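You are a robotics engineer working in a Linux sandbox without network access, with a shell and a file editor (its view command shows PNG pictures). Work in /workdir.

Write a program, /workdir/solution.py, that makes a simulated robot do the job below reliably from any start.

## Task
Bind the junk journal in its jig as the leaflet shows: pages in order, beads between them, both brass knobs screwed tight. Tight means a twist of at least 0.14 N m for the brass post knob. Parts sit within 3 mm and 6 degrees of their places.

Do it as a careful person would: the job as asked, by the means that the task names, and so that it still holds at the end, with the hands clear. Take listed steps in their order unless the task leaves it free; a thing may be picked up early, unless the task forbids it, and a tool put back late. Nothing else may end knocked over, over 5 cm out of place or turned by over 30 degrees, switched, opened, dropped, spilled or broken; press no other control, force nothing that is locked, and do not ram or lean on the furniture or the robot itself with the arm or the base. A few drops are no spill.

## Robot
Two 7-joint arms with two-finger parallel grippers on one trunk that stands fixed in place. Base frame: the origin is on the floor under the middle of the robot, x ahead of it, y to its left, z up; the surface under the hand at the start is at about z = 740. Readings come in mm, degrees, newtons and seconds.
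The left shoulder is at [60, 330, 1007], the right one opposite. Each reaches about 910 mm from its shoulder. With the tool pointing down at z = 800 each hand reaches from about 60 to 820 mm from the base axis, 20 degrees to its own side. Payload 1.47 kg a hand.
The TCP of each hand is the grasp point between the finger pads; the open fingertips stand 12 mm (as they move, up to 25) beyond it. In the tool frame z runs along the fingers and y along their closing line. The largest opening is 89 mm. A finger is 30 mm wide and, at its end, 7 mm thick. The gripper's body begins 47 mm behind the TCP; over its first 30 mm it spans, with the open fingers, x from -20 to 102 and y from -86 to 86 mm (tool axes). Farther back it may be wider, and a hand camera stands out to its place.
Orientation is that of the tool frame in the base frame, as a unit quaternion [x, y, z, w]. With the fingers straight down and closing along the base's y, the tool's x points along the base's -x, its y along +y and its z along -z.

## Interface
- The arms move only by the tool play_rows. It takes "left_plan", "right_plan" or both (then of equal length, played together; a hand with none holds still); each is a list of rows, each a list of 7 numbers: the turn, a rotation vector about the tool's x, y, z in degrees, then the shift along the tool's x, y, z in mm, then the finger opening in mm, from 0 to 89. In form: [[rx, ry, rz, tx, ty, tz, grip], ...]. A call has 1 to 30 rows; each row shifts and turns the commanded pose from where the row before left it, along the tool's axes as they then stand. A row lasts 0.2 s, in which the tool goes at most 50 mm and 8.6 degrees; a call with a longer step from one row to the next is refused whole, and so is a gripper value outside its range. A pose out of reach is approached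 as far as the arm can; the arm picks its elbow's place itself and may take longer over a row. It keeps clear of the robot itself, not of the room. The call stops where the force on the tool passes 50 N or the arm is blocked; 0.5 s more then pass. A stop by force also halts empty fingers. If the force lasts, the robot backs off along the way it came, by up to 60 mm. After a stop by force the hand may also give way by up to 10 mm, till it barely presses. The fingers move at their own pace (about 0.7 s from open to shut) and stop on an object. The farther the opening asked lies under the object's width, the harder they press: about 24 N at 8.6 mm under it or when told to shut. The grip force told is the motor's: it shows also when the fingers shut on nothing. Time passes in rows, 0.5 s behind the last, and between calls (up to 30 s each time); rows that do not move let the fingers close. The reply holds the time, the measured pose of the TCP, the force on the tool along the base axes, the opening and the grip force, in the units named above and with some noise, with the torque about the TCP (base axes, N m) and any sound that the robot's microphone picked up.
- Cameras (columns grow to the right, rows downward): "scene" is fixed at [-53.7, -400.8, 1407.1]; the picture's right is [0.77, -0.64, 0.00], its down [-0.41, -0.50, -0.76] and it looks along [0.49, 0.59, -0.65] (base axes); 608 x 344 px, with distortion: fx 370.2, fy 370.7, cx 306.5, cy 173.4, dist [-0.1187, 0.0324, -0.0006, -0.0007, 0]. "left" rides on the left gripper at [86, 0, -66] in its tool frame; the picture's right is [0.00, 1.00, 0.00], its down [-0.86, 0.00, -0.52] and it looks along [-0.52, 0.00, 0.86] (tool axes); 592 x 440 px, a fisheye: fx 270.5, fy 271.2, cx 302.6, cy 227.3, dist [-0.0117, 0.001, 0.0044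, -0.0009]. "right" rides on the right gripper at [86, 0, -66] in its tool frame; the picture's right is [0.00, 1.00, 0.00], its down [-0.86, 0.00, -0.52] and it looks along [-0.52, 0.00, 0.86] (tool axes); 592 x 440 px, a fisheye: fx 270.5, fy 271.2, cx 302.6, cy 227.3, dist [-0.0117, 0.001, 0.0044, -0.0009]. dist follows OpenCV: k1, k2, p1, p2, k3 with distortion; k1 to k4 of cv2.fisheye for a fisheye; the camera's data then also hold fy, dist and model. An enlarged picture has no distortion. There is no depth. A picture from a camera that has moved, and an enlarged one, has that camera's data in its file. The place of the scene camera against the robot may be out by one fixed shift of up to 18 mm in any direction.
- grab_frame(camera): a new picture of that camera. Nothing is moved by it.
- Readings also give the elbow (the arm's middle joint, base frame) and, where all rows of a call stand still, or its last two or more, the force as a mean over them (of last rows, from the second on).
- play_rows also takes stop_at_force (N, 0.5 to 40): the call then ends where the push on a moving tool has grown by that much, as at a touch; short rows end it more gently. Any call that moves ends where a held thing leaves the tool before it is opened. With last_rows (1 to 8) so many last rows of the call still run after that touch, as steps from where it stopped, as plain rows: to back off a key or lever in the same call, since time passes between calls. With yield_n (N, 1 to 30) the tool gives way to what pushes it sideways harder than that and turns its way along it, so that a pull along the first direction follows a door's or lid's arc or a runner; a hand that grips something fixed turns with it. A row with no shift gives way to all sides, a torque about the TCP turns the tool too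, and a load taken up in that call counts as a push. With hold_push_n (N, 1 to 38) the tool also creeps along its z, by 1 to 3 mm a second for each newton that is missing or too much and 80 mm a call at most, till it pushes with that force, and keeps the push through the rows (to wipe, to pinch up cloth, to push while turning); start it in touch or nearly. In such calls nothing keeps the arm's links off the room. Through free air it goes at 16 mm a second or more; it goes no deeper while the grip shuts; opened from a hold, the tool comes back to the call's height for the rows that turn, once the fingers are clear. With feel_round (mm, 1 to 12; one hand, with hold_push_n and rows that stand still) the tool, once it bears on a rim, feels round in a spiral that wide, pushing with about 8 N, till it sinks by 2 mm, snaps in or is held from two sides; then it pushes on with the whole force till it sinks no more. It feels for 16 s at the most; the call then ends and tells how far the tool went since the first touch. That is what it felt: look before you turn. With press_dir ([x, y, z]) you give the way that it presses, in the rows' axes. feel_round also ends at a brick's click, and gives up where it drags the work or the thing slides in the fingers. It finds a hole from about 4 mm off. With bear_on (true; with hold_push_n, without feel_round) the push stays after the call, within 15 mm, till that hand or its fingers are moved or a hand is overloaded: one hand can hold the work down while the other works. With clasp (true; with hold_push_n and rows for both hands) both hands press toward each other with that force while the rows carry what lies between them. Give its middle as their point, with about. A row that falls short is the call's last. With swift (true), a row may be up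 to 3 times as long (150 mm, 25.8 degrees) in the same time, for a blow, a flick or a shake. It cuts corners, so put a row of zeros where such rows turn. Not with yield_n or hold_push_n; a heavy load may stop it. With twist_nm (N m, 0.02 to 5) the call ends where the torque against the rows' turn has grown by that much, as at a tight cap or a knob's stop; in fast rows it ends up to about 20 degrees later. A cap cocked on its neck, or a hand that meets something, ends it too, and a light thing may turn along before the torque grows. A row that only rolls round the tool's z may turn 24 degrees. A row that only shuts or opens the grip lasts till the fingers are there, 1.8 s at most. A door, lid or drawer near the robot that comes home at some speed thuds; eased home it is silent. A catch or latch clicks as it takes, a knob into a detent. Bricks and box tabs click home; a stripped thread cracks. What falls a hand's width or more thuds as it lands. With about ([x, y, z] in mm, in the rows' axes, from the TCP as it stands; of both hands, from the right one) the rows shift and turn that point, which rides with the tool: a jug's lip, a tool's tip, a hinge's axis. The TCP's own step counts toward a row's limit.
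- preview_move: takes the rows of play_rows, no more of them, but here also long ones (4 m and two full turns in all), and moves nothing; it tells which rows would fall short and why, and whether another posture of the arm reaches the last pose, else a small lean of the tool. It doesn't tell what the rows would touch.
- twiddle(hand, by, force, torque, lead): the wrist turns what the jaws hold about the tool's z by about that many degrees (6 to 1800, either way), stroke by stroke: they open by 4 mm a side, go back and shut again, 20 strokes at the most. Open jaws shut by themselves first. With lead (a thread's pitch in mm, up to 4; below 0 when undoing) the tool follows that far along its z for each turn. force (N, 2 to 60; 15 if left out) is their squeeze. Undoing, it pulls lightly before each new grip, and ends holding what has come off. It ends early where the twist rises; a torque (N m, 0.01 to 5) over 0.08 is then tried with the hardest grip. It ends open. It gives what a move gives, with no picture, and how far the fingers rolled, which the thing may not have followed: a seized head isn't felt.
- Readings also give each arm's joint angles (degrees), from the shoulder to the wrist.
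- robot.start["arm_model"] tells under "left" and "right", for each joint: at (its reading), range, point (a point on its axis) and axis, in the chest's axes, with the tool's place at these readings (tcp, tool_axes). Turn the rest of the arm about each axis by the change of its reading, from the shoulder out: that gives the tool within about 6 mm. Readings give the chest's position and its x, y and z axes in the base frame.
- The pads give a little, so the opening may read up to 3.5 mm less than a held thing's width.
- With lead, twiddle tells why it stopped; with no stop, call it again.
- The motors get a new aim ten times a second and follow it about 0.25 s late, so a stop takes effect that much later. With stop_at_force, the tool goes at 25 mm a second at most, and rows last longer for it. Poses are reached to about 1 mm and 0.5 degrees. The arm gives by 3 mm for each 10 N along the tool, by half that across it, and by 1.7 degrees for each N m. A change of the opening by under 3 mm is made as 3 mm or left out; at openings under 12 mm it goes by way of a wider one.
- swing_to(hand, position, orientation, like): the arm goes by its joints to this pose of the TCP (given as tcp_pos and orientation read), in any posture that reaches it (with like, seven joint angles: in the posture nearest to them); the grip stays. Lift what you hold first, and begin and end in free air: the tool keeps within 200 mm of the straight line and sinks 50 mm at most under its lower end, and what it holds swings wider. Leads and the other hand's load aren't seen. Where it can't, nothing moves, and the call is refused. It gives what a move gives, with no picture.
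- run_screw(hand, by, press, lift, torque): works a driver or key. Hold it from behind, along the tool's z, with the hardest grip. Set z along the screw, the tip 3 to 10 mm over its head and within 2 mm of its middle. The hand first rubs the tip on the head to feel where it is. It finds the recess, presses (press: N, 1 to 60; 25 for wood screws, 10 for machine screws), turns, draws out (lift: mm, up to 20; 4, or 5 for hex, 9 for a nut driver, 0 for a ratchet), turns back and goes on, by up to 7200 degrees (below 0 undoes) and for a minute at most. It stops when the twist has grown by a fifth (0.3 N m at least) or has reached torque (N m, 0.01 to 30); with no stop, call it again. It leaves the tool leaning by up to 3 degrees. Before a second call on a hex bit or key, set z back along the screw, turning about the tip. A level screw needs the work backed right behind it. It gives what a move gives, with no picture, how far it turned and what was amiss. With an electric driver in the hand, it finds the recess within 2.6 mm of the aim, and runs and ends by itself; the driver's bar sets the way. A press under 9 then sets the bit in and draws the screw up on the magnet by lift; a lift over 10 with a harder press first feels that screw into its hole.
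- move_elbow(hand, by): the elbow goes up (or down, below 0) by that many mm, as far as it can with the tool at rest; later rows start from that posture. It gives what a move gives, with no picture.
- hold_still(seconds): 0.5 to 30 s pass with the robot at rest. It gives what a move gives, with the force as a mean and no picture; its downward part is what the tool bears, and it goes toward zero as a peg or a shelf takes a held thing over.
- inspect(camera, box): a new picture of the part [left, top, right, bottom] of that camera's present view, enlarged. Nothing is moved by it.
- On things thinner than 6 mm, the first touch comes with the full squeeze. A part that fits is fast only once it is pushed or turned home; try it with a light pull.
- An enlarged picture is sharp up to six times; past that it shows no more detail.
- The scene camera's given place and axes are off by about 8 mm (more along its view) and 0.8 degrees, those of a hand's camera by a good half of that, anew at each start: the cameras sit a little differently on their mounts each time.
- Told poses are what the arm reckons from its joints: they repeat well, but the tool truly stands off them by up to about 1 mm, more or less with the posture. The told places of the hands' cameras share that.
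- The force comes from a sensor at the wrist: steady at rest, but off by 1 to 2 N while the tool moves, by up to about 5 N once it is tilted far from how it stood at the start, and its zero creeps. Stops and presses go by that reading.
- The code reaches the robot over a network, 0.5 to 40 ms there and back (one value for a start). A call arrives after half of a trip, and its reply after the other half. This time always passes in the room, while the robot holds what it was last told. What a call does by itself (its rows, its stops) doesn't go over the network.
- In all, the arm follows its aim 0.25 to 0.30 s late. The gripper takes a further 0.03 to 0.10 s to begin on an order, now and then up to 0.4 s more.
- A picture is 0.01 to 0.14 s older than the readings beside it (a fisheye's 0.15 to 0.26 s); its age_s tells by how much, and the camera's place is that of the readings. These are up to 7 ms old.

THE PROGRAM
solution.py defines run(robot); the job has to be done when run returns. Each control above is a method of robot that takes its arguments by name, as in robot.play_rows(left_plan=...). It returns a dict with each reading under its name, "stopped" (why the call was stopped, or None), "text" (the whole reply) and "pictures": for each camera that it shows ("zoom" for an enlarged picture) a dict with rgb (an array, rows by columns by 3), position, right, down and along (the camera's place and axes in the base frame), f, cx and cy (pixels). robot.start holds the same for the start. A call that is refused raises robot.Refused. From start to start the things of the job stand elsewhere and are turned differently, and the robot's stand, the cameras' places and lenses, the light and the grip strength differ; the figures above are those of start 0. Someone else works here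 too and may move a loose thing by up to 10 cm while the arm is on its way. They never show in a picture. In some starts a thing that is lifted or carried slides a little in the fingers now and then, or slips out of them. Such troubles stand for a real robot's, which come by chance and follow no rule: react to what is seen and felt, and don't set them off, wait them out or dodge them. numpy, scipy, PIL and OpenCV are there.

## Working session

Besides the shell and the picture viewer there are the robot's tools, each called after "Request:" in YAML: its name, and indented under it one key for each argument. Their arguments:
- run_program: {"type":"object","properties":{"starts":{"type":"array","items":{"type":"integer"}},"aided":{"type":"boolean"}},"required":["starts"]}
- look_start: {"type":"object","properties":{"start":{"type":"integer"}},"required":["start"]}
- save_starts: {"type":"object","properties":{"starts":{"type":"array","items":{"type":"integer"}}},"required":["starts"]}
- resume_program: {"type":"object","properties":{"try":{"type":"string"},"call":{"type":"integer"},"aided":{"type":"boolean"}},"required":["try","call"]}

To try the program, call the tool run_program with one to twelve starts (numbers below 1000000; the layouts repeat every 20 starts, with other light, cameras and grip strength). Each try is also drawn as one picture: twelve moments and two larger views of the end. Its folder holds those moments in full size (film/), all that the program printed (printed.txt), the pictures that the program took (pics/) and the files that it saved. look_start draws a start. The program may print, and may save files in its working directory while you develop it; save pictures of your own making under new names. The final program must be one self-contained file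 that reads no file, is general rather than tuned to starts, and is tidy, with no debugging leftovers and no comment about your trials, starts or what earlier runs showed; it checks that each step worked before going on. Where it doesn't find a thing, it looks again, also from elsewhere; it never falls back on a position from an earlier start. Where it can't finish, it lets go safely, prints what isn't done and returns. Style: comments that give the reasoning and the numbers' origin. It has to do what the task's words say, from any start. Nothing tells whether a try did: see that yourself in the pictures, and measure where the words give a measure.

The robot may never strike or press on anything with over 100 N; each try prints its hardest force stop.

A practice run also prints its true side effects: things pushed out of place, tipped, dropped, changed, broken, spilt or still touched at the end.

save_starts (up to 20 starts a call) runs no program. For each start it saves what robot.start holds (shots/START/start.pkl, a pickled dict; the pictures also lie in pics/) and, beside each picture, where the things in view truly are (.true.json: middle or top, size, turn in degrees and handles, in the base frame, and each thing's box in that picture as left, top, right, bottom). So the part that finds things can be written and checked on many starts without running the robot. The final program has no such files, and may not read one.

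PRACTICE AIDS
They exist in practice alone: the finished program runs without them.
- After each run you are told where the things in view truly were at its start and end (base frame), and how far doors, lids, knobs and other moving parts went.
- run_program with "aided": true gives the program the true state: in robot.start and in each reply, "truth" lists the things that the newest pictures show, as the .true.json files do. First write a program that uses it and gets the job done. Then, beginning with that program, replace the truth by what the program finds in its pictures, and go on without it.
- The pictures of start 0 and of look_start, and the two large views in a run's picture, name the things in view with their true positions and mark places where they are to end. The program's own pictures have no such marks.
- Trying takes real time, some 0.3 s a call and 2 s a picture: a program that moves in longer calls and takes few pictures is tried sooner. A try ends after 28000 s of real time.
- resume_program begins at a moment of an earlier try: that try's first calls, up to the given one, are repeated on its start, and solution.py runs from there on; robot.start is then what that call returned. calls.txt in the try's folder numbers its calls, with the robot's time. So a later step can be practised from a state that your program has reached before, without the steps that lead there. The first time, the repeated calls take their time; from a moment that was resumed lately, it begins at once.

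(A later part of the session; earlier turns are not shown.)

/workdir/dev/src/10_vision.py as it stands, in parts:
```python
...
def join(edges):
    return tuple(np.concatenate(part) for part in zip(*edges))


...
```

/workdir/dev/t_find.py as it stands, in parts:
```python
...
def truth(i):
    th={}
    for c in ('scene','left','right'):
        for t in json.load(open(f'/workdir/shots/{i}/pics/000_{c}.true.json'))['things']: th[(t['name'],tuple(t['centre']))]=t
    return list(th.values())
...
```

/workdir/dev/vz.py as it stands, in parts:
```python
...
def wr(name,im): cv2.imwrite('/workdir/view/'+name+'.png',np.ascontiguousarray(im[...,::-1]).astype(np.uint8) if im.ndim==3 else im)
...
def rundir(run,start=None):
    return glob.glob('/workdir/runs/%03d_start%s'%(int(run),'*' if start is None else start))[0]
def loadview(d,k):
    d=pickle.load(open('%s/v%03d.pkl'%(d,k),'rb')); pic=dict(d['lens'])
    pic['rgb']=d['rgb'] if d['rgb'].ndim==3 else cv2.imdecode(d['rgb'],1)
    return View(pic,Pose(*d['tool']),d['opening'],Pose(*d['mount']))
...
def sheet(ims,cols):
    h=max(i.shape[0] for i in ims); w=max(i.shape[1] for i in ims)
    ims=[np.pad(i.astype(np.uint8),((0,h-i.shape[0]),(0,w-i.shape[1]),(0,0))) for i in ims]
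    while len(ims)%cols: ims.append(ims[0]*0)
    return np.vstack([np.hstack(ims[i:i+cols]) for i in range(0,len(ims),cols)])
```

Request:
run_program:
  starts: [1,2,3,4,5,7,9,11,13,15,17,19]
  aided: true

```text
start 1: the program ran to its end; ended at 876 s after 512 calls; force stops 5, the hardest at 55 N; side effects: none; picture: runs/051_start1/film.png
truly, at the start (base frame, mm): spacer bead middle [370.0, 60.0, 750.0], turned -90.0 degrees; spacer bead middle [370.0, 8.0, 750.0], turned -90.0 degrees; cream journal page middle [547.0, 449.0, 751.0], turned -85.0 degrees; spacer bead middle [370.0, -44.0, 750.0], turned -90.0 degrees; spacer bead middle [370.0, -96.0, 750.0], turned -90.0 degrees; pink journal page middle [406.0, 586.0, 751.0], turned -85.0 degrees; spacer bead middle [370.0, -148.0, 750.0], turned -90.0 degrees; spacer bead middle [422.0, 60.0, 750.0], turned -90.0 degrees; blue journal page middle [533.0, 598.0, 751.0], turned -85.0 degrees; spacer bead middle [422.0, 8.0, 750.0], turned -90.0 degrees; spacer bead middle [417.0, -27.0, 750.0], turned -54.0 degrees; brown journal page middle [420.0, 437.0, 751.0], turned -85.0 degrees; spacer bead middle [422.0, -96.0, 750.0], turned -90.0 degrees; spacer bead middle [422.0, -148.0, 750.0], turned -90.0 degrees; front cover middle [535.0, 5.0, 753.0], turned -90.0 degrees; brass post knob middle [505.0, -120.0, 752.0], turned 90.0 degrees
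truly, at the end (base frame, mm): spacer bead middle [413.0, 115.0, 749.0], turned 17.0 degrees; spacer bead middle [558.0, 272.0, 773.0], turned -60.0 degrees; cream journal page middle [529.0, 219.0, 772.0], turned -90.0 degrees; spacer bead middle [517.0, 275.0, 784.0], turned -133.0 degrees; spacer bead middle [370.0, -96.0, 750.0], turned -90.0 degrees; pink journal page middle [529.0, 219.0, 783.0], turned -90.0 degrees; spacer bead middle [370.0, -148.0, 750.0], turned -90.0 degrees; blue journal page middle [533.0, 598.0, 751.0], turned -85.0 degrees; spacer bead middle [499.0, 271.0, 773.0], turned -80.0 degrees; spacer bead middle [499.0, 271.0, 762.0], turned -152.0 degrees; brown journal page middle [419.0, 437.0, 751.0], turned -85.0 degrees; spacer bead middle [422.0, -96.0, 750.0], turned -90.0 degrees; spacer bead middle [422.0, -148.0, 750.0], turned -90.0 degrees; front cover middle [535.0, 5.0, 753.0], turned -90.0 degrees; brass post knob middle [505.0, -120.0, 752.0], turned 90.0 degrees; brass post knob middle [565.0, -120.0, 752.0], turned 90.0 degrees
bead 1 under the cream page: the bead slipped out of the fingers
bead 2 under the cream page: the bead slipped out of the fingers
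the cream page: the cream page slipped out of the fingers
bead 1 under the pink page: the bead slipped out of the fingers
bead 2 under the pink page: the bead slipped out of the fingers
the pink page: the pink page slipped out of the fingers
bead 1 under the blue page: the bead slipped out of the fingers
bead 1 under the blue page: the left hand did not get to [514. 276. 838.]
bead 1 under the blue page: the left hand did not get to [514. 276. 838.]
bead 1 under the blue page: the left hand did not get to [514. 276. 837.]
bead 1 under the blue page: the left hand did not get to [515. 276. 838.]
bead 1 under the blue page: the left hand did not get to [517. 275. 838.]
Not done: bead 1 under the blue page, and all that comes after it.

start 2: the program ran to its end; ended at 954 s after 570 calls; force stops 4, the hardest at 59 N; side effects: none; picture: runs/051_start2/film.png
truly, at the start (base frame, mm): spacer bead middle [270.0, 60.0, 750.0], turned -90.0 degrees; spacer bead middle [270.0, 8.0, 750.0], turned -90.0 degrees; cream journal page middle [418.0, 418.0, 751.0], turned -100.0 degrees; spacer bead middle [270.0, -44.0, 750.0], turned -90.0 degrees; spacer bead middle [253.0, -94.0, 750.0], turned 123.0 degrees; pink journal page middle [317.0, 587.0, 751.0], turned -100.0 degrees; spacer bead middle [270.0, -148.0, 750.0], turned -90.0 degrees; spacer bead middle [322.0, 60.0, 750.0], turned -90.0 degrees; blue journal page middle [443.0, 566.0, 751.0], turned -100.0 degrees; spacer bead middle [322.0, 8.0, 750.0], turned -90.0 degrees; spacer bead middle [322.0, -44.0, 750.0], turned -90.0 degrees; brown journal page middle [292.0, 439.0, 751.0], turned -100.0 degrees; spacer bead middle [322.0, -96.0, 750.0], turned -90.0 degrees; spacer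 bead middle [322.0, -148.0, 750.0], turned -90.0 degrees; front cover middle [435.0, 5.0, 753.0], turned -90.0 degrees; brass post knob middle [405.0, -120.0, 752.0], turned 90.0 degrees
truly, at the end (base frame, mm): spacer bead middle [328.0, 104.0, 749.0], turned 19.0 degrees; spacer bead middle [470.0, 270.0, 773.0], turned -153.0 degrees; cream journal page middle [437.0, 219.0, 772.0], turned -93.0 degrees; spacer bead middle [409.0, 274.0, 784.0], turned -153.0 degrees; spacer bead middle [485.0, 263.0, 784.0], turned 151.0 degrees; pink journal page middle [437.0, 220.0, 783.0], turned -93.0 degrees; spacer bead middle [270.0, -148.0, 750.0], turned -90.0 degrees; blue journal page middle [443.0, 566.0, 751.0], turned -100.0 degrees; brown journal page middle [294.0, 439.0, 751.0], turned -100.0 degrees; spacer bead middle [322.0, -96.0, 750.0], turned -90.0 degrees; spacer bead middle [322.0, -148.0, 750.0], turned -90.0 degrees; front cover middle [435.0, 5.0, 753.0], turned -90.0 degrees; brass post knob middle [405.0, -120.0, 752.0], turned 90.0 degrees; brass post knob middle [465.0, -120.0, 752.0], turned 90.0 degrees; back cover middle [436.0, 220.0, 788.0], turned -94.0 degrees; binding jig middle [436.0, 220.0, 749.0], turned -94.0 degrees
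bead 1 under the cream page: the bead slipped out of the fingers
bead 2 under the cream page: the bead slipped out of the fingers
the cream page: the cream page slipped out of the fingers
bead 1 under the pink page: the bead slipped out of the fingers
bead 2 under the pink page: the bead slipped out of the fingers
the pink page: the pink page slipped out of the fingers
bead 2 under the blue page: the bead slipped out of the fingers
bead 2 under the blue page: the fingers met something beside the bead
bead 2 under the blue page: the left hand did not get to [479. 265. 837.]
bead 2 under the blue page: the left hand did not get to [479. 265. 838.]
bead 2 under the blue page: the left hand did not get to [484. 264. 838.]
bead 2 under the blue page: the left hand did not get to [485. 263. 838.]
Not done: bead 2 under the blue page, and all that comes after it.

start 3: the program ran to its end; ended at 1633 s after 992 calls; force stops 0; side effects: none; picture: runs/051_start3/film.png
truly, at the start (base frame, mm): spacer bead middle [320.0, 10.0, 750.0], turned -90.0 degrees; spacer bead middle [310.0, -33.0, 750.0], turned -95.0 degrees; cream journal page middle [486.0, 402.0, 751.0], turned -85.0 degrees; spacer bead middle [320.0, -94.0, 750.0], turned -90.0 degrees; spacer bead middle [320.0, -146.0, 750.0], turned -90.0 degrees; pink journal page middle [346.0, 541.0, 751.0], turned -85.0 degrees; spacer bead middle [320.0, -198.0, 750.0], turned -90.0 degrees; spacer bead middle [361.0, 23.0, 750.0], turned 136.0 degrees; blue journal page middle [474.0, 552.0, 751.0], turned -85.0 degrees; spacer bead middle [372.0, -42.0, 750.0], turned -90.0 degrees; spacer bead middle [372.0, -94.0, 750.0], turned -90.0 degrees; brown journal page middle [359.0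, 392.0, 751.0], turned -85.0 degrees; spacer bead middle [372.0, -146.0, 750.0], turned -90.0 degrees; spacer bead middle [372.0, -198.0, 750.0], turned -90.0 degrees; front cover middle [485.0, -45.0, 753.0], turned -90.0 degrees; brass post knob middle [455.0, -170.0, 752.0], turned 90.0 degrees
truly, at the end (base frame, mm): spacer bead middle [505.0, 222.0, 806.0], turned 155.0 degrees; cream journal page middle [475.0, 170.0, 772.0], turned -90.0 degrees; pink journal page middle [475.0, 170.0, 783.0], turned -90.0 degrees; blue journal page middle [475.0, 170.0, 794.0], turned -90.0 degrees; brown journal page middle [475.0, 170.0, 805.0], turned -90.0 degrees; front cover middle [475.0, 170.0, 818.0], turned -90.0 degrees; brass post knob middle [445.0, 222.0, 826.0], turned 79.0 degrees; brass post knob middle [505.0, 222.0, 826.0], turned -105.0 degrees; journal page board middle [420.0, 472.0, 744.0], turned -85.0 degrees; back cover middle [475.0, 170.0, 788.0], turned -90.0 degrees; binding jig middle [475.0, 170.0, 749.0], turned -90.0 degrees
bead 1 under the cream page: the bead slipped out of the fingers
bead 2 under the cream page: the bead slipped out of the fingers
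the cream page: the cream page slipped out of the fingers
bead 1 under the pink page: the bead slipped out of the fingers
bead 2 under the pink page: the bead slipped out of the fingers
the pink page: the pink page slipped out of the fingers
bead 1 under the blue page: the bead slipped out of the fingers
bead 2 under the blue page: the bead slipped out of the fingers
the blue page: the blue page slipped out of the fingers
bead 1 under the brown page: the bead slipped out of the fingers
bead 2 under the brown page: the bead slipped out of the fingers
the brown page: the brown page slipped out of the fingers
bead 2 under the front cover: the bead slipped out of the fingers
the front cover: the front cover slipped out of the fingers
knob 1: the knob slipped out of the fingers
knob 2: the knob slipped out of the fingers
The journal is bound and both knobs are tight.

start 4: the program ran to its end; ended at 897 s after 547 calls; force stops 0; side effects: none; picture: runs/051_start4/film.png
truly, at the start (base frame, mm): spacer bead middle [370.0, -90.0, 750.0], turned -90.0 degrees; spacer bead middle [370.0, -142.0, 750.0], turned -90.0 degrees; cream journal page middle [532.0, 304.0, 751.0], turned -88.0 degrees; spacer bead middle [370.0, -194.0, 750.0], turned -90.0 degrees; spacer bead middle [388.0, -238.0, 750.0], turned -65.0 degrees; pink journal page middle [400.0, 450.0, 751.0], turned -88.0 degrees; spacer bead middle [370.0, -298.0, 750.0], turned -90.0 degrees; spacer bead middle [422.0, -90.0, 750.0], turned -90.0 degrees; blue journal page middle [528.0, 454.0, 751.0], turned -88.0 degrees; spacer bead middle [422.0, -142.0, 750.0], turned -90.0 degrees; spacer bead middle [422.0, -194.0, 750.0], turned -90.0 degrees; brown journal page middle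 [404.0, 300.0, 751.0], turned -88.0 degrees; spacer bead middle [422.0, -246.0, 750.0], turned -90.0 degrees; spacer bead middle [422.0, -298.0, 750.0], turned -90.0 degrees; front cover middle [535.0, -145.0, 753.0], turned -90.0 degrees; brass post knob middle [505.0, -270.0, 752.0], turned 90.0 degrees
truly, at the end (base frame, mm): spacer bead middle [388.0, -32.0, 749.0], turned -53.0 degrees; spacer bead middle [555.0, 122.0, 773.0], turned 178.0 degrees; cream journal page middle [526.0, 70.0, 772.0], turned -90.0 degrees; spacer bead middle [370.0, -194.0, 750.0], turned -90.0 degrees; spacer bead middle [388.0, -238.0, 750.0], turned -65.0 degrees; pink journal page middle [493.0, 191.0, 769.0], turned -90.0 degrees; spacer bead middle [370.0, -298.0, 750.0], turned -90.0 degrees; blue journal page middle [528.0, 454.0, 751.0], turned -88.0 degrees; spacer bead middle [495.0, 122.0, 774.0], turned -92.0 degrees; brown journal page middle [404.0, 300.0, 751.0], turned -88.0 degrees; spacer bead middle [422.0, -246.0, 750.0], turned -90.0 degrees; spacer bead middle [422.0, -298.0, 750.0], turned -90.0 degrees; front cover middle [535.0, -145.0, 753.0], turned -90.0 degrees; brass post knob middle [505.0, -270.0, 752.0], turned 90.0 degrees; brass post knob middle [565.0, -270.0, 752.0], turned 90.0 degrees; journal page board middle [470.0, 377.0, 744.0], turned -88.0 degrees
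bead 1 under the cream page: the bead slipped out of the fingers
bead 1 under the cream page: the bead slipped out of the fingers
the cream page: the cream page slipped out of the fingers
bead 1 under the pink page: the bead slipped out of the fingers
bead 2 under the pink page: the bead slipped out of the fingers
the pink page: the pink page slipped out of the fingers
the pink page: no loose pink page is to be seen
the pink page: no loose pink page is to be seen
the pink page: no loose pink page is to be seen
the pink page: no loose pink page is to be seen
the pink page: no loose pink page is to be seen
Not done: the pink page, and all that comes after it.

start 5: the program ran to its end; ended at 1403 s after 867 calls; force stops 0; side effects: none; picture: runs/051_start5/film.png
truly, at the start (base frame, mm): spacer bead middle [320.0, -90.0, 750.0], turned -90.0 degrees; spacer bead middle [336.0, -157.0, 750.0], turned -122.0 degrees; cream journal page middle [463.0, 281.0, 751.0], turned -88.0 degrees; spacer bead middle [320.0, -194.0, 750.0], turned -90.0 degrees; spacer bead middle [320.0, -246.0, 750.0], turned -90.0 degrees; pink journal page middle [331.0, 427.0, 751.0], turned -88.0 degrees; spacer bead middle [320.0, -298.0, 750.0], turned -90.0 degrees; spacer bead middle [385.0, -94.0, 750.0], turned -74.0 degrees; blue journal page middle [459.0, 431.0, 751.0], turned -88.0 degrees; spacer bead middle [372.0, -142.0, 750.0], turned -90.0 degrees; spacer bead middle [372.0, -194.0, 750.0], turned -90.0 degrees; brown journal page middle [336.0, 277.0, 751.0], turned -88.0 degrees; spacer bead middle [372.0, -246.0, 750.0], turned -90.0 degrees; spacer bead middle [368.0, -279.0, 750.0], turned -177.0 degrees; front cover middle [484.0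, -179.0, 753.0], turned -179.0 degrees; brass post knob middle [474.0, -268.0, 752.0], turned -152.0 degrees
truly, at the end (base frame, mm): spacer bead middle [506.0, 121.0, 773.0], turned -4.0 degrees; cream journal page middle [476.0, 70.0, 772.0], turned -90.0 degrees; spacer bead middle [506.0, 121.0, 784.0], turned -138.0 degrees; spacer bead middle [506.0, 121.0, 795.0], turned -91.0 degrees; pink journal page middle [476.0, 70.0, 783.0], turned -90.0 degrees; spacer bead middle [320.0, -298.0, 750.0], turned -90.0 degrees; blue journal page middle [476.0, 70.0, 794.0], turned -90.0 degrees; brown journal page middle [394.0, 188.0, 779.0], turned -87.0 degrees; spacer bead middle [446.0, 121.0, 795.0], turned 173.0 degrees; spacer bead middle [368.0, -279.0, 750.0], turned -177.0 degrees; front cover middle [484.0, -179.0, 753.0], turned -179.0 degrees; brass post knob middle [474.0, -268.0, 752.0], turned -152.0 degrees; brass post knob middle [515.0, -270.0, 752.0], turned 90.0 degrees; journal page board middle [401.0, 354.0, 744.0], turned -88.0 degrees
bead 2 under the cream page: the bead slipped out of the fingers
the cream page: the cream page slipped out of the fingers
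bead 1 under the pink page: the bead slipped out of the fingers
bead 2 under the pink page: the bead slipped out of the fingers
the pink page: the pink page slipped out of the fingers
bead 2 under the blue page: the bead slipped out of the fingers
the blue page: the blue page slipped out of the fingers
bead 1 under the brown page: the bead slipped out of the fingers
bead 2 under the brown page: the bead slipped out of the fingers
the brown page: the brown page slipped out of the fingers
the brown page: no loose brown page is to be seen
the brown page: no loose brown page is to be seen
the brown page: no loose brown page is to be seen
the brown page: no loose brown page is to be seen
the brown page: no loose brown page is to be seen
Not done: the brown page, and all that comes after it.

start 7: the program ran to its end; ended at 1237 s after 727 calls; force stops 0; side effects: none; picture: runs/051_start7/film.png
truly, at the start (base frame, mm): spacer bead middle [414.0, 47.0, 750.0], turned 43.0 degrees; spacer bead middle [420.0, 8.0, 750.0], turned -90.0 degrees; cream journal page middle [574.0, 435.0, 751.0], turned -90.0 degrees; spacer bead middle [420.0, -44.0, 750.0], turned -90.0 degrees; spacer bead middle [420.0, -96.0, 750.0], turned -90.0 degrees; pink journal page middle [445.0, 584.0, 751.0], turned -90.0 degrees; spacer bead middle [420.0, -148.0, 750.0], turned -90.0 degrees; spacer bead middle [472.0, 60.0, 750.0], turned -90.0 degrees; blue journal page middle [573.0, 585.0, 751.0], turned -90.0 degrees; spacer bead middle [477.0, -3.0, 750.0], turned 119.0 degrees; spacer bead middle [472.0, -44.0, 750.0], turned -90.0 degrees; brown journal page middle [446.0, 434.0, 751.0], turned -90.0 degrees; spacer bead middle [472.0, -96.0, 750.0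], turned -90.0 degrees; spacer bead middle [472.0, -148.0, 750.0], turned -90.0 degrees; front cover middle [585.0, 5.0, 753.0], turned -90.0 degrees; brass post knob middle [555.0, -120.0, 752.0], turned 90.0 degrees
truly, at the end (base frame, mm): cream journal page middle [576.0, 219.0, 772.0], turned -90.0 degrees; spacer bead middle [420.0, -96.0, 750.0], turned -90.0 degrees; pink journal page middle [576.0, 219.0, 783.0], turned -90.0 degrees; spacer bead middle [420.0, -148.0, 750.0], turned -90.0 degrees; blue journal page middle [574.0, 254.0, 819.0], turned -90.0 degrees; spacer bead middle [546.0, 272.0, 784.0], turned 74.0 degrees; brown journal page middle [448.0, 434.0, 751.0], turned -89.0 degrees; spacer bead middle [472.0, -96.0, 750.0], turned -90.0 degrees; spacer bead middle [472.0, -148.0, 750.0], turned -90.0 degrees; front cover middle [585.0, 5.0, 753.0], turned -90.0 degrees; brass post knob middle [555.0, -120.0, 752.0], turned 90.0 degrees; brass post knob middle [615.0, -120.0, 752.0], turned 90.0 degrees; back cover middle [575.0, 220.0, 788.0], turned -90.0 degrees; journal page board middle [513.0, 509.0, 744.0], turned -90.0 degrees
bead 2 under the cream page: the bead slipped out of the fingers
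the cream page: the cream page slipped out of the fingers
bead 1 under the pink page: the bead is no longer where it was
bead 1 under the pink page: the bead slipped out of the fingers
the pink page: the pink page slipped out of the fingers
bead 1 under the blue page: the bead slipped out of the fingers
bead 2 under the blue page: the bead slipped out of the fingers
the blue page: the blue page slipped out of the fingers
the blue page: no loose blue page is to be seen
the blue page: no loose blue page is to be seen
the blue page: no loose blue page is to be seen
the blue page: no loose blue page is to be seen
the blue page: no loose blue page is to be seen
Not done: the blue page, and all that comes after it.

start 9: the program ran to its end; ended at 705 s after 392 calls; force stops 0; side effects: none; picture: runs/051_start9/film.png
truly, at the start (base frame, mm): spacer bead middle [370.0, -90.0, 750.0], turned -90.0 degrees; spacer bead middle [386.0, -149.0, 750.0], turned -163.0 degrees; cream journal page middle [545.0, 262.0, 751.0], turned -87.0 degrees; spacer bead middle [370.0, -194.0, 750.0], turned -90.0 degrees; spacer bead middle [370.0, -246.0, 750.0], turned -90.0 degrees; pink journal page middle [409.0, 405.0, 751.0], turned -87.0 degrees; spacer bead middle [370.0, -298.0, 750.0], turned -90.0 degrees; spacer bead middle [422.0, -90.0, 750.0], turned -90.0 degrees; blue journal page middle [537.0, 412.0, 751.0], turned -87.0 degrees; spacer bead middle [422.0, -142.0, 750.0], turned -90.0 degrees; spacer bead middle [422.0, -194.0, 750.0], turned -90.0 degrees; brown journal page middle [417.0, 255.0, 751.0], turned -87.0 degrees; spacer bead middle [422.0, -246.0, 750.0], turned -90.0 degrees; spacer bead middle [422.0, -298.0, 750.0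], turned -90.0 degrees; front cover middle [535.0, -145.0, 753.0], turned -90.0 degrees; brass post knob middle [505.0, -270.0, 752.0], turned 90.0 degrees
truly, at the end (base frame, mm): spacer bead middle [370.0, -90.0, 750.0], turned -90.0 degrees; spacer bead middle [556.0, 122.0, 773.0], turned 158.0 degrees; cream journal page middle [526.0, 70.0, 772.0], turned -90.0 degrees; spacer bead middle [370.0, -194.0, 750.0], turned -90.0 degrees; spacer bead middle [370.0, -246.0, 750.0], turned -90.0 degrees; pink journal page middle [489.0, 165.0, 795.0], turned -75.0 degrees; spacer bead middle [370.0, -298.0, 750.0], turned -90.0 degrees; blue journal page middle [537.0, 412.0, 751.0], turned -87.0 degrees; spacer bead middle [496.0, 122.0, 773.0], turned -139.0 degrees; brown journal page middle [417.0, 255.0, 751.0], turned -87.0 degrees; spacer bead middle [422.0, -246.0, 750.0], turned -90.0 degrees; spacer bead middle [422.0, -298.0, 750.0], turned -90.0 degrees; front cover middle [535.0, -145.0, 753.0], turned -90.0 degrees; brass post knob middle [505.0, -270.0, 752.0], turned 90.0 degrees; brass post knob middle [547.0, -265.0, 752.0], turned -136.0 degrees; journal page board middle [481.0, 334.0, 744.0], turned -87.0 degrees
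bead 2 under the cream page: the bead slipped out of the fingers
the cream page: the cream page slipped out of the fingers
the pink page: the pink page slipped out of the fingers
the pink page: the posts do not show
the pink page: the posts do not show
the pink page: the posts do not show
the pink page: the posts do not show
the pink page: the posts do not show
Not done: the pink page, and all that comes after it.

start 11: the program ran to its end; ended at 924 s after 562 calls; force stops 0; side effects: jj bead0 on the floor; picture: runs/051_start11/film.png
truly, at the start (base frame, mm): spacer bead middle [320.0, -40.0, 750.0], turned -90.0 degrees; spacer bead middle [335.0, -77.0, 750.0], turned -34.0 degrees; cream journal page middle [487.0, 348.0, 751.0], turned -85.0 degrees; spacer bead middle [320.0, -144.0, 750.0], turned -90.0 degrees; spacer bead middle [320.0, -196.0, 750.0], turned -90.0 degrees; pink journal page middle [347.0, 486.0, 751.0], turned -85.0 degrees; spacer bead middle [320.0, -248.0, 750.0], turned -90.0 degrees; spacer bead middle [372.0, -40.0, 750.0], turned -90.0 degrees; blue journal page middle [474.0, 498.0, 751.0], turned -85.0 degrees; spacer bead middle [372.0, -92.0, 750.0], turned -90.0 degrees; spacer bead middle [372.0, -144.0, 750.0], turned -90.0 degrees; brown journal page middle [360.0, 337.0, 751.0], turned -85.0 degrees; spacer bead middle [372.0, -196.0, 750.0], turned -90.0 degrees; spacer bead middle [392.0, -246.0, 750.0], turned 173.0 degrees; front cover middle [485.0, -95.0, 753.0], turned -90.0 degrees; brass post knob middle [455.0, -220.0, 752.0], turned 90.0 degrees
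truly, at the end (base frame, mm): cream journal page middle [475.0, 120.0, 772.0], turned -90.0 degrees; spacer bead middle [320.0, -144.0, 750.0], turned -90.0 degrees; spacer bead middle [445.0, 173.0, 773.0], turned -77.0 degrees; pink journal page middle [467.0, 143.0, 814.0], turned -90.0 degrees; spacer bead middle [320.0, -248.0, 750.0], turned -90.0 degrees; blue journal page middle [474.0, 498.0, 751.0], turned -85.0 degrees; spacer bead middle [372.0, -144.0, 750.0], turned -90.0 degrees; brown journal page middle [360.0, 337.0, 751.0], turned -85.0 degrees; spacer bead middle [372.0, -196.0, 750.0], turned -90.0 degrees; spacer bead middle [392.0, -246.0, 750.0], turned 173.0 degrees; front cover middle [485.0, -95.0, 753.0], turned -90.0 degrees; brass post knob middle [455.0, -220.0, 752.0], turned 90.0 degrees; brass post knob middle [515.0, -220.0, 752.0], turned 90.0 degrees; journal page board middle [421.0, 418.0, 744.0], turned -85.0 degrees; back cover middle [475.0, 120.0, 788.0], turned -90.0 degrees; binding jig middle [475.0, 120.0, 749.0], turned -90.0 degrees
bead 1 under the cream page: the bead slipped out of the fingers
bead 2 under the cream page: the bead slipped out of the fingers
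the cream page: the cream page slipped out of the fingers
bead 1 under the pink page: the bead slipped out of the fingers
bead 2 under the pink page: the bead slipped out of the fingers
the pink page: the pink page slipped out of the fingers
the pink page: the jig is not to be seen
the pink page: the jig is not to be seen
the pink page: no loose pink page is to be seen
the pink page: no loose pink page is to be seen
the pink page: the jig is not to be seen
Not done: the pink page, and all that comes after it.

start 13: the program ran to its end; ended at 1090 s after 639 calls; force stops 0; side effects: none; picture: runs/051_start13/film.png
truly, at the start (base frame, mm): spacer bead middle [270.0, 10.0, 750.0], turned -90.0 degrees; spacer bead middle [252.0, -31.0, 750.0], turned 110.0 degrees; cream journal page middle [422.0, 383.0, 751.0], turned -94.0 degrees; spacer bead middle [270.0, -94.0, 750.0], turned -90.0 degrees; spacer bead middle [270.0, -146.0, 750.0], turned -90.0 degrees; pink journal page middle [306.0, 542.0, 751.0], turned -94.0 degrees; spacer bead middle [270.0, -198.0, 750.0], turned -90.0 degrees; spacer bead middle [322.0, 10.0, 750.0], turned -90.0 degrees; blue journal page middle [433.0, 533.0, 751.0], turned -94.0 degrees; spacer bead middle [322.0, -42.0, 750.0], turned -90.0 degrees; spacer bead middle [322.0, -94.0, 750.0], turned -90.0 degrees; brown journal page middle [295.0, 392.0, 751.0], turned -94.0 degrees; spacer bead middle [322.0, -146.0, 750.0], turned -90.0 degrees; spacer bead middle [322.0, -198.0, 750.0], turned -90.0 degrees; front cover middle [435.0, -45.0, 753.0], turned -90.0 degrees; brass post knob middle [405.0, -170.0, 752.0], turned 90.0 degrees
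truly, at the end (base frame, mm): spacer bead middle [319.0, 114.0, 749.0], turned 77.0 degrees; spacer bead middle [454.0, 224.0, 771.0], turned 133.0 degrees; cream journal page middle [421.0, 379.0, 753.0], turned -97.0 degrees; spacer bead middle [395.0, 224.0, 762.0], turned -148.0 degrees; spacer bead middle [270.0, -146.0, 750.0], turned -90.0 degrees; pink journal page middle [338.0, 441.0, 754.0], turned -93.0 degrees; spacer bead middle [270.0, -198.0, 750.0], turned -90.0 degrees; spacer bead middle [455.0, 224.0, 762.0], turned 178.0 degrees; blue journal page middle [433.0, 533.0, 751.0], turned -94.0 degrees; spacer bead middle [394.0, 224.0, 771.0], turned -119.0 degrees; spacer bead middle [322.0, -94.0, 750.0], turned -90.0 degrees; brown journal page middle [295.0, 392.0, 751.0], turned -94.0 degrees; spacer bead middle [322.0, -146.0, 750.0], turned -90.0 degrees; spacer bead middle [322.0, -198.0, 750.0], turned -90.0 degrees; front cover middle [435.0, -45.0, 753.0], turned -90.0 degrees; brass post knob middle [405.0, -170.0, 752.0], turned 90.0 degrees
bead 1 under the cream page: the bead slipped out of the fingers
bead 2 under the cream page: the bead is no longer where it was
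the cream page: the cream page slipped out of the fingers
bead 1 under the pink page: the bead slipped out of the fingers
bead 2 under the pink page: the bead slipped out of the fingers
the pink page: the pink page slipped out of the fingers
the pink page: the pink page did not come to rest where it should
the pink page: the pink page did not come to rest where it should
the pink page: the pink page did not come to rest where it should
the pink page: the pink page did not come to rest where it should
the pink page: the pink page did not come to rest where it should
Not done: the pink page, and all that comes after it.

start 15: the program ran to its end; ended at 1379 s after 822 calls; force stops 0; side effects: none; picture: runs/051_start15/film.png
truly, at the start (base frame, mm): spacer bead middle [316.0, 54.0, 750.0], turned -89.0 degrees; spacer bead middle [317.0, 2.0, 750.0], turned -89.0 degrees; cream journal page middle [500.0, 442.0, 751.0], turned -84.0 degrees; spacer bead middle [318.0, -50.0, 750.0], turned -89.0 degrees; spacer bead middle [319.0, -102.0, 750.0], turned -89.0 degrees; pink journal page middle [358.0, 578.0, 751.0], turned -84.0 degrees; spacer bead middle [320.0, -154.0, 750.0], turned -89.0 degrees; spacer bead middle [351.0, 69.0, 750.0], turned -28.0 degrees; blue journal page middle [485.0, 591.0, 751.0], turned -84.0 degrees; spacer bead middle [369.0, 3.0, 750.0], turned -89.0 degrees; spacer bead middle [370.0, -49.0, 750.0], turned -89.0 degrees; brown journal page middle [373.0, 429.0, 751.0], turned -84.0 degrees; spacer bead middle [360.0, -110.0, 750.0], turned -86.0 degrees; spacer bead middle [372.0, -153.0, 750.0], turned -89.0 degrees; front cover middle [482.0, 2.0, 753.0], turned -89.0 degrees; brass post knob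 middle [439.0, -118.0, 752.0], turned -116.0 degrees
truly, at the end (base frame, mm): cream journal page middle [476.0, 219.0, 772.0], turned -90.0 degrees; pink journal page middle [477.0, 219.0, 783.0], turned -90.0 degrees; blue journal page middle [477.0, 219.0, 794.0], turned -90.0 degrees; brown journal page middle [477.0, 219.0, 805.0], turned -90.0 degrees; spacer bead middle [507.0, 271.0, 806.0], turned -137.0 degrees; front cover middle [476.0, 219.0, 818.0], turned -90.0 degrees; brass post knob middle [506.0, 271.0, 826.0], turned 133.0 degrees; brass post knob middle [446.0, 271.0, 826.0], turned 5.0 degrees; back cover middle [476.0, 219.0, 788.0], turned -90.0 degrees; binding jig middle [476.0, 220.0, 749.0], turned -90.0 degrees; journal page board middle [433.0, 510.0, 744.0], turned -84.0 degrees
bead 1 under the cream page: the bead slipped out of the fingers
bead 2 under the cream page: the bead slipped out of the fingers
the cream page: the cream page slipped out of the fingers
the pink page: the pink page slipped out of the fingers
bead 1 under the blue page: the bead slipped out of the fingers
bead 2 under the blue page: the bead slipped out of the fingers
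the blue page: the blue page slipped out of the fingers
the brown page: the brown page slipped out of the fingers
bead 2 under the front cover: the bead slipped out of the fingers
the front cover: the front cover slipped out of the fingers
knob 1: the knob slipped out of the fingers
knob 2: the knob slipped out of the fingers
The journal is bound and both knobs are tight.

start 17: the program ran to its end; ended at 855 s after 503 calls; force stops 0; side effects: none; picture: runs/051_start17/film.png
truly, at the start (base frame, mm): spacer bead middle [270.0, 110.0, 750.0], turned -90.0 degrees; spacer bead middle [270.0, 58.0, 750.0], turned -90.0 degrees; cream journal page middle [415.0, 494.0, 751.0], turned -97.0 degrees; spacer bead middle [270.0, 6.0, 750.0], turned -90.0 degrees; spacer bead middle [285.0, -41.0, 750.0], turned 49.0 degrees; pink journal page middle [305.0, 658.0, 751.0], turned -97.0 degrees; spacer bead middle [270.0, -98.0, 750.0], turned -90.0 degrees; spacer bead middle [322.0, 110.0, 750.0], turned -90.0 degrees; blue journal page middle [432.0, 643.0, 751.0], turned -97.0 degrees; spacer bead middle [317.0, 47.0, 750.0], turned 96.0 degrees; spacer bead middle [322.0, 6.0, 750.0], turned -90.0 degrees; brown journal page middle [288.0, 509.0, 751.0], turned -97.0 degrees; spacer bead middle [322.0, -46.0, 750.0], turned -90.0 degrees; spacer bead middle [333.0, -84.0, 750.0], turned 87.0 degrees; front cover middle [435.0, 55.0, 753.0], turned -90.0 degrees; brass post knob middle [405.0, -70.0, 752.0], turned 90.0 degrees
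truly, at the end (base frame, mm): spacer bead middle [319.0, 180.0, 744.0], turned -67.0 degrees; spacer bead middle [270.0, 58.0, 750.0], turned -90.0 degrees; cream journal page middle [421.0, 292.0, 805.0], turned -90.0 degrees; spacer bead middle [270.0, 6.0, 750.0], turned -90.0 degrees; spacer bead middle [285.0, -41.0, 750.0], turned 49.0 degrees; pink journal page middle [305.0, 658.0, 751.0], turned -97.0 degrees; spacer bead middle [270.0, -98.0, 750.0], turned -90.0 degrees; blue journal page middle [433.0, 643.0, 751.0], turned -96.0 degrees; spacer bead middle [316.0, 47.0, 750.0], turned 101.0 degrees; brown journal page middle [288.0, 509.0, 751.0], turned -97.0 degrees; spacer bead middle [322.0, -46.0, 750.0], turned -90.0 degrees; spacer bead middle [333.0, -84.0, 750.0], turned 87.0 degrees; front cover middle [435.0, 55.0, 753.0], turned -90.0 degrees; brass post knob middle [405.0, -70.0, 752.0], turned 90.0 degrees; brass post knob middle [465.0, -70.0, 752.0], turned 90.0 degrees; back cover middle [425.0, 271.0, 788.0], turned -90.0 degrees
bead 1 under the cream page: the bead slipped out of the fingers
bead 2 under the cream page: the bead slipped out of the fingers
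bead 2 under the cream page: the bead is no longer where it was
the cream page: the cream page slipped out of the fingers
bead 1 under the pink page: the bead slipped out of the fingers
bead 1 under the pink page: the bead caught on the post
bead 1 under the pink page: the bead caught on the post
bead 1 under the pink page: the jig is not to be seen
bead 1 under the pink page: the jig is not to be seen
bead 1 under the pink page: the jig is not to be seen
Not done: bead 1 under the pink page, and all that comes after it.

start 19: the program ran to its end; ended at 700 s after 392 calls; force stops 0; side effects: none; picture: runs/051_start19/film.png
truly, at the start (base frame, mm): spacer bead middle [252.0, 64.0, 750.0], turned -144.0 degrees; spacer bead middle [270.0, 8.0, 750.0], turned -90.0 degrees; cream journal page middle [418.0, 444.0, 751.0], turned -89.0 degrees; spacer bead middle [270.0, -44.0, 750.0], turned -90.0 degrees; spacer bead middle [270.0, -96.0, 750.0], turned -90.0 degrees; pink journal page middle [288.0, 592.0, 751.0], turned -89.0 degrees; spacer bead middle [261.0, -157.0, 750.0], turned -53.0 degrees; spacer bead middle [322.0, 60.0, 750.0], turned -90.0 degrees; blue journal page middle [416.0, 594.0, 751.0], turned -89.0 degrees; spacer bead middle [322.0, 8.0, 750.0], turned -90.0 degrees; spacer bead middle [322.0, -44.0, 750.0], turned -90.0 degrees; brown journal page middle [290.0, 442.0, 751.0], turned -89.0 degrees; spacer bead middle [306.0, -102.0, 750.0], turned 33.0 degrees; spacer bead middle [322.0, -148.0, 750.0], turned -90.0 degrees; front cover middle [435.0, 5.0, 753.0], turned -90.0 degrees; brass post knob middle [405.0, -120.0, 752.0], turned 90.0 degrees
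truly, at the end (base frame, mm): spacer bead middle [252.0, 64.0, 750.0], turned -144.0 degrees; spacer bead middle [300.0, 49.0, 750.0], turned -100.0 degrees; cream journal page middle [425.0, 258.0, 815.0], turned -90.0 degrees; spacer bead middle [270.0, -96.0, 750.0], turned -90.0 degrees; pink journal page middle [288.0, 592.0, 751.0], turned -89.0 degrees; spacer bead middle [261.0, -157.0, 750.0], turned -53.0 degrees; blue journal page middle [416.0, 594.0, 751.0], turned -89.0 degrees; spacer bead middle [322.0, 8.0, 750.0], turned -90.0 degrees; spacer bead middle [322.0, -44.0, 750.0], turned -90.0 degrees; brown journal page middle [290.0, 442.0, 751.0], turned -89.0 degrees; spacer bead middle [306.0, -102.0, 750.0], turned 33.0 degrees; spacer bead middle [322.0, -148.0, 750.0], turned -90.0 degrees; front cover middle [435.0, 5.0, 753.0], turned -90.0 degrees; brass post knob middle [405.0, -120.0, 752.0], turned 90.0 degrees; brass post knob middle [465.0, -120.0, 752.0], turned 90.0 degrees; back cover middle [425.0, 220.0, 788.0], turned -90.0 degrees
bead 1 under the cream page: the bead slipped out of the fingers
bead 2 under the cream page: the bead slipped out of the fingers
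the cream page: the cream page slipped out of the fingers
the cream page: no loose cream page is to be seen
the cream page: no loose cream page is to be seen
the cream page: no loose cream page is to be seen
the cream page: no loose cream page is to be seen
the cream page: no loose cream page is to be seen
Not done: the cream page, and all that comes after it.
```

```bash
cd /workdir/dev; cat > t.py <<'EOF'
from vz import *
import json,re
ims=[]
for st,name in ((4,'pink'),(5,'brown'),(7,'blue'),(9,'pink'),(11,'pink'),(17,'cream'),(19,'cream'),(13,'cream')):
    d=rundir(51,st); log=open(d+'/log.txt').read().split('\n')
    l=[l for l in log if 'DROPPED '+name in l][-1]; k=int(l.split()[0][1:]); print(st,l)
    for t in open(d+'/truth.txt'):
        n,J=t.split(' ',1)
        if int(n)>k:
            r=[x for x in json.loads(J) if x[0].startswith(name)]
            if r: print('   ',n,r[0]); ims.append(loadview(d,int(n)).rgb[:,60:-60]); break
wr('a',sheet([cv2.resize(i,None,fx=.75,fy=.75,interpolation=cv2.INTER_AREA) for i in ims],4))
for st in (13,17):
    log=open(rundir(51,st)+'/log.txt').read().split('\n'); i=[i for i,l in enumerate(log) if 'DROPPED cream' in l][0]; print('\n'.join(x[:170] for x in log[i:i+8]))
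EOF
python3 t.py; grep -h DROPPED /workdir/runs/051_*/log.txt | grep -v -E "bead|knob" | awk '{print $3,$5,$6}' | tr '\n' ';'
```

```text
4 #340 DROPPED pink page 21 30 [501.36 144.53 840.02]
    358 ['pink journal page', [493.0, 191.0, 769.0], -90.0, 14]
5 #642 DROPPED brown page 11 22 [409.89 165.29 838.09]
    667 ['brown journal page', [394.0, 188.0, 779.0], -87.0, 23]
7 #514 DROPPED blue page 23 28 [573.94 220.12 840.43]
    534 ['blue journal page', [574.0, 254.0, 819.0], -90.0, 31]
9 #253 DROPPED pink page 21 28 [514.12 106.43 839.75]
    272 ['pink journal page', [489.0, 165.0, 795.0], -75.0, 40]
11 #361 DROPPED pink page 25 29 [474.83 121.52 835.56]
    389 ['pink journal page', [467.0, 143.0, 814.0], -90.0, 28]
17 #203 DROPPED cream page 15 21 [424.09 288.52 838.5 ]
    214 ['cream journal page', [419.0, 291.0, 805.0], -90.0, 40]
19 #178 DROPPED cream page 16 21 [426.71 220.29 837.27]
    196 ['cream journal page', [425.0, 258.0, 815.0], -90.0, 54]
13 #161 DROPPED cream page 4 19 [423.38 363.67 838.06]
    169 ['cream journal page', [425.0, 379.0, 753.0], -96.0, 1]
#161 DROPPED cream page 4 19 [423.38 363.67 838.06]
#161 AGAIN the cream page slipped out of the fingers
#161 MISS the cream page the cream page slipped out of the fingers
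#166   measure cream page [-0.2   0.37 -1.94  0.02  0.33  0.03] [0.57 0.21 0.82 0.69]
#166   tint [0.05 0.33 0.42 0.46 0.57]
#166 DONE the cream page 271.20 [16.4, -3.0, 11.6, 136.9, 1.1, 46.3, 113.3] 
#169   guess bead [(False, True, 321, -42, 755), (False, True, 269, 9, 755), (False, True, 251, -31, 755), (False, True, 321, -94, 755)]
#171   measure bead [0.59 0.46 0.32 0.   0.   0.  ] [1.   1.   0.96 0.89]
#203 DROPPED cream page 15 21 [424.09 288.52 838.5 ]
#203 AGAIN the cream page slipped out of the fingers
#203 MISS the cream page the cream page slipped out of the fingers
#208   measure cream page [-4.16 -2.85 -0.1  -1.89 -2.73  2.28] [0.43 0.38 0.45 0.41]
#212   measure cream page [-0.07  1.3  -1.89 -0.37  0.58 -1.75] [0.52 0.32 0.58 0.97]
#212   tint [0.24 0.5  0.39 0.44 0.39]
#212 DONE the cream page 356.10 [26.0, -4.9, -18.0, 138.9, -2.1, 46.0, -160.4] 
#214   guess bead [(False, True, 269, 109, 755), (False, True, 315, 47, 755), (False, True, 269, 58, 755), (False, True, 269, 6, 755)]
cream 8 21;pink 13 29;cream 6 21;pink 25 29;cream 4 19;pink 8 30;cream 8 21;pink 4 29;blue 5 29;brown 8 21;front 6 21;cream 15 21;cream 16 21;cream 6 18;pink 8 29;cream 5 21;pink 7 30;blue 9 29;brown 10 22;front 9 21;cream 8 22;pink 21 30;cream 9 19;pink 10 29;blue 16 28;brown 11 22;cream 11 21;pink 7 29;blue 23 28;cream 8 18;pink 21 28;
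```

View /workdir/view/a.png

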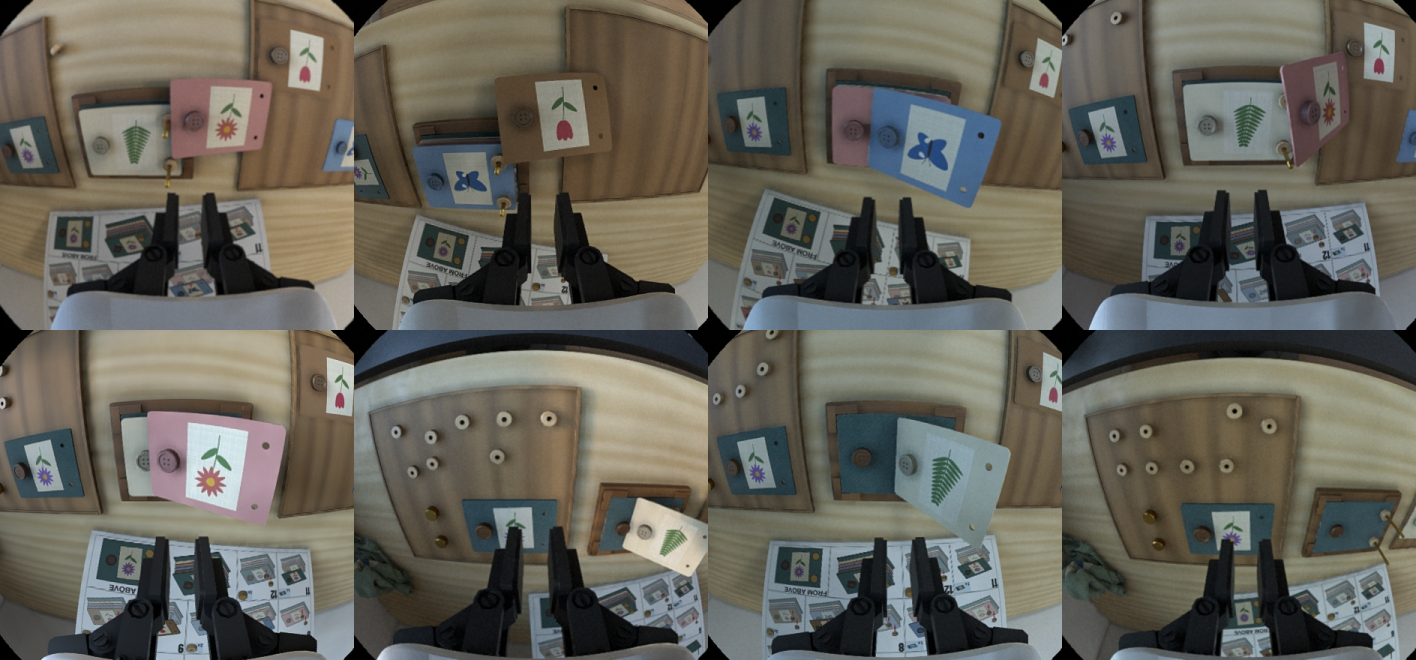

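```bash
cd /workdir/dev; cat > t.py <<'EOF'
import glob,re,numpy as np,collections
np.set_printoptions(precision=2,suppress=True)
D=collections.defaultdict(list)
for d in glob.glob('/workdir/runs/04[3678]_*')+glob.glob('/workdir/runs/051_*'):
    L=open(d+'/log.txt').read().split('\n')
    for a,b in zip(L,L[1:]):
        m=re.match(r'#\d+ +measure (.*?) \[.*\] \[(.*)\]',a)
        if m and 'tint' in b:
            t=np.array(b.split('[')[1][:-1].split(),float); s=np.array(m[2].split(),float)
            D[m[1]].append([*s,t.min(),np.sort(t)[1]-t.min()])
for k,v in D.items():
    v=np.array(v); print(k,len(v)); print(np.sort(v[:,:4],0)[:5].T, np.sort(v[:,4])[-5:], np.sort(v[:,5])[:3])
EOF
python3 t.py
```

```text
blue page 355
[[0.3  0.53 0.94 1.   1.  ]
 [0.08 0.15 1.   1.   1.  ]
 [0.61 0.79 0.88 0.91 0.91]
 [1.   1.   1.   1.   1.  ]] [0.1  0.11 0.13 0.14 0.27] [0.13 0.16 0.2 ]
cream page 197
[[0.41 0.52 0.57 0.77 0.81]
 [0.21 0.32 0.35 0.35 0.71]
 [0.09 0.09 0.12 0.12 0.15]
 [0.69 0.97 1.   1.   1.  ]] [0.1  0.11 0.12 0.12 0.24] [0.12 0.12 0.13]
pink page 195
[[0.4  0.41 0.42 0.44 0.55]
 [0.22 0.22 0.24 0.25 0.33]
 [0.35 0.35 0.48 0.48 0.56]
 [0.56 0.56 0.66 0.72 1.  ]] [0.15 0.16 0.32 0.34 0.34] [0.07 0.09 0.12]
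brown page 90
[[0.55 0.59 0.72 0.83 0.86]
 [0.28 0.44 1.   1.   1.  ]
 [0.21 0.58 0.87 0.88 0.88]
 [0.97 1.   1.   1.   1.  ]] [0.09 0.1  0.11 0.12 0.12] [0.19 0.2  0.22]
front cover 93
[[0.84 0.93 0.93 0.95 0.95]
 [1.   1.   1.   1.   1.  ]
 [0.06 0.47 0.48 0.55 0.56]
 [1.   1.   1.   1.   1.  ]] [0.16 0.17 0.17 0.19 0.23] [0.13 0.13 0.13]
```

```bash
cd /workdir/dev; cat > t.py <<'EOF'
import glob,re,numpy as np,collections
for d in sorted(glob.glob('/workdir/runs/04[3678]_*')+glob.glob('/workdir/runs/051_*')):
    L=open(d+'/log.txt').read().split('\n')
    for i,(a,b) in enumerate(zip(L,L[1:])):
        m=re.match(r'#\d+ +measure (.*?) \[.*\] \[(.*)\]',a)
        if m and 'tint' in b:
            s=np.array(m[2].split(),float)
            if min(s[:2])<0.8: print(d[-11:],a[:130],'|',b[-28:],'|',L[i+2][:50])
EOF
python3 t.py
```

```text
/046_start8 #346   measure brown page [ 0.58  0.53 -4.63  3.08 -1.71 -0.59] [0.59 0.44 1.   0.97] | t [0.41 0.52 0.07 0.68 0.31] | #349   measure brown page [ 0.1  -0.31 -4.22 -0.89
047_start10 #106   measure cream page [-1.46  0.84 -0.27 -0.09  0.03  0.73] [0.99 0.79 1.   1.  ] | t [0.07 0.35 0.43 0.49 0.59] | #109 lower -14.00 False [  0.03   0.11 -14.04] [-0
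047_start15 #118   measure cream page [ 1.12  0.42 -0.21 -0.03 -0.1  -0.23] [1.   0.79 0.97 1.  ] | t [0.06 0.34 0.46 0.47 0.62] | #121 lower -14.00 False [  0.44   0.54 -13.84] [-0
/047_start6 #417   measure brown page [-1.18  0.51 -1.23  0.    0.    0.19] [0.72 1.   0.21 1.  ] | t [0.37 0.37 0.67 0.09 0.68] | #421   posts [-0.75 -0.15  0.    0.    0.    0.28]
051_start11 #376   measure pink page [-0.91  0.98 -3.03  2.35  1.24 -0.79] [0.82 0.24 0.35 1.  ] | t [0.34 0.66 0.48 0.71 0.58] | #381   measure pink page [-0.13 -3.28  2.86  0.03 
051_start11 #421   measure pink page [-0.45  0.9  -3.16  2.26  1.25 -0.84] [0.85 0.22 0.35 1.  ] | t [0.34 0.67 0.48 0.71 0.58] | #424   measure pink page [-0.11 -1.47 -0.87  0.08 
051_start11 #459   measure pink page [-0.24  1.09 -2.42  2.44  1.87 -1.03] [0.8  0.22 0.48 1.  ] | t [0.32 0.64 0.48 0.71 0.61] | #462   measure pink page [-0.16 -1.5  -2.39 -0.81 
051_start13 #166   measure cream page [-0.2   0.37 -1.94  0.02  0.33  0.03] [0.57 0.21 0.82 0.69] | t [0.05 0.33 0.42 0.46 0.57] | #166 DONE the cream page 271.20 [16.4, -3.0, 11.6,
051_start13 #329   measure pink page [ 0.22  0.25 -5.72 -1.29  0.37 -0.03] [0.4  0.25 1.   0.56] | t [0.05 0.31 0.45 0.45 0.6 ] | #335   measure pink page [-2.67 -2.6   3.47 -0.98 
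051_start15 #204   measure cream page [ 0.72  0.2  -0.33 -0.03  0.02 -0.16] [1.   0.79 1.   1.  ] | t [0.06 0.34 0.46 0.47 0.62] | #207 lower -14.00 False [ -0.03  -0.42 -13.66] [0.
051_start15 #291   measure pink page [ 0.02  0.49 -5.15  2.41  0.9  -0.75] [0.55 0.49 0.56 0.72] | t [0.04 0.32 0.43 0.43 0.57] | #294   measure pink page [-0.4  -3.11  4.4   0.01 
051_start17 #212   measure cream page [-0.07  1.3  -1.89 -0.37  0.58 -1.75] [0.52 0.32 0.58 0.97] | t [0.24 0.5  0.39 0.44 0.39] | #212 DONE the cream page 356.10 [26.0, -4.9, -18.0
051_start19 #333   measure cream page [-1.28  0.85  0.12 -0.01 -0.02  0.9 ] [1.   0.35 1.   1.  ] | t [0.42 0.53 0.06 0.7  0.31] | #336   guess cream page 0.52 [288. 642. 748.] -0.0
051_start19 #379   measure cream page [-1.39  0.9  -0.02 -0.09 -0.06  0.89] [1.   0.35 1.   1.  ] | t [0.42 0.54 0.06 0.7  0.3 ] | #382   guess cream page 0.52 [288. 645. 748.] -0.0
/051_start3 #556   measure blue page [-0.46  1.54 -3.95  2.43 -0.8   1.25] [0.3  0.15 0.79 1.  ] | t [0.32 0.11 0.57 0.34 0.69] | #559   posts [-0.11 -0.09  0.    0.    0.   -0.07]
/051_start3 #724   measure brown page [-0.16  0.44 -6.54  1.24 -2.04  1.14] [0.55 0.28 0.58 1.  ] | t [0.41 0.51 0.1  0.66 0.3 ] | #727   posts [0.11 0.24 0.   0.   0.   0.  ] [0.66
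/051_start4 #430   measure pink page [ 0.45  0.67 -3.48  2.93  2.55 -0.83] [0.42 0.43 0.79 0.66] | t [0.23 0.16 0.57 0.31 0.69] | #433   measure pink page [-0.75  0.9  -3.19  1.6  
/051_start4 #470   measure pink page [ 0.55  1.15 -3.22  2.49  3.43 -0.93] [0.44 0.33 0.76 1.  ] | t [0.26 0.14 0.58 0.31 0.7 ] | #473   measure pink page [-0.83  0.72 -3.77  0.58 
/051_start4 #511   measure pink page [ 0.11  1.24 -3.35  3.01  2.34 -0.85] [0.41 0.43 0.82 0.56] | t [0.24 0.15 0.58 0.31 0.7 ] | #514   measure pink page [-0.96  1.16 -3.29  0.93 
/051_start7 #192   measure cream page [-2.83  0.38  5.61 -6.48  0.02 -2.93] [0.41 0.71 0.56 1.  ] | t [0.04 0.32 0.44 0.45 0.58] | #192   grasp -86.97 0.00
/051_start7 #524   measure blue page [-0.29  0.49 -4.11  1.99  1.34 -0.56] [0.53 0.08 0.61 1.  ] | t [0.49 0.27 0.83 0.52 1.  ] | #528   measure blue page [ 0.37  0.68 -2.41  2.48 
/051_start9 #275   measure cream page [ 2.29  0.33 -0.68  0.    0.   -0.29] [0.77 1.   0.12 1.  ] | t [0.1  0.26 0.43 0.43 0.59] | #279   posts [-0.23  2.07  0.    0.    0.   -4.21]
```

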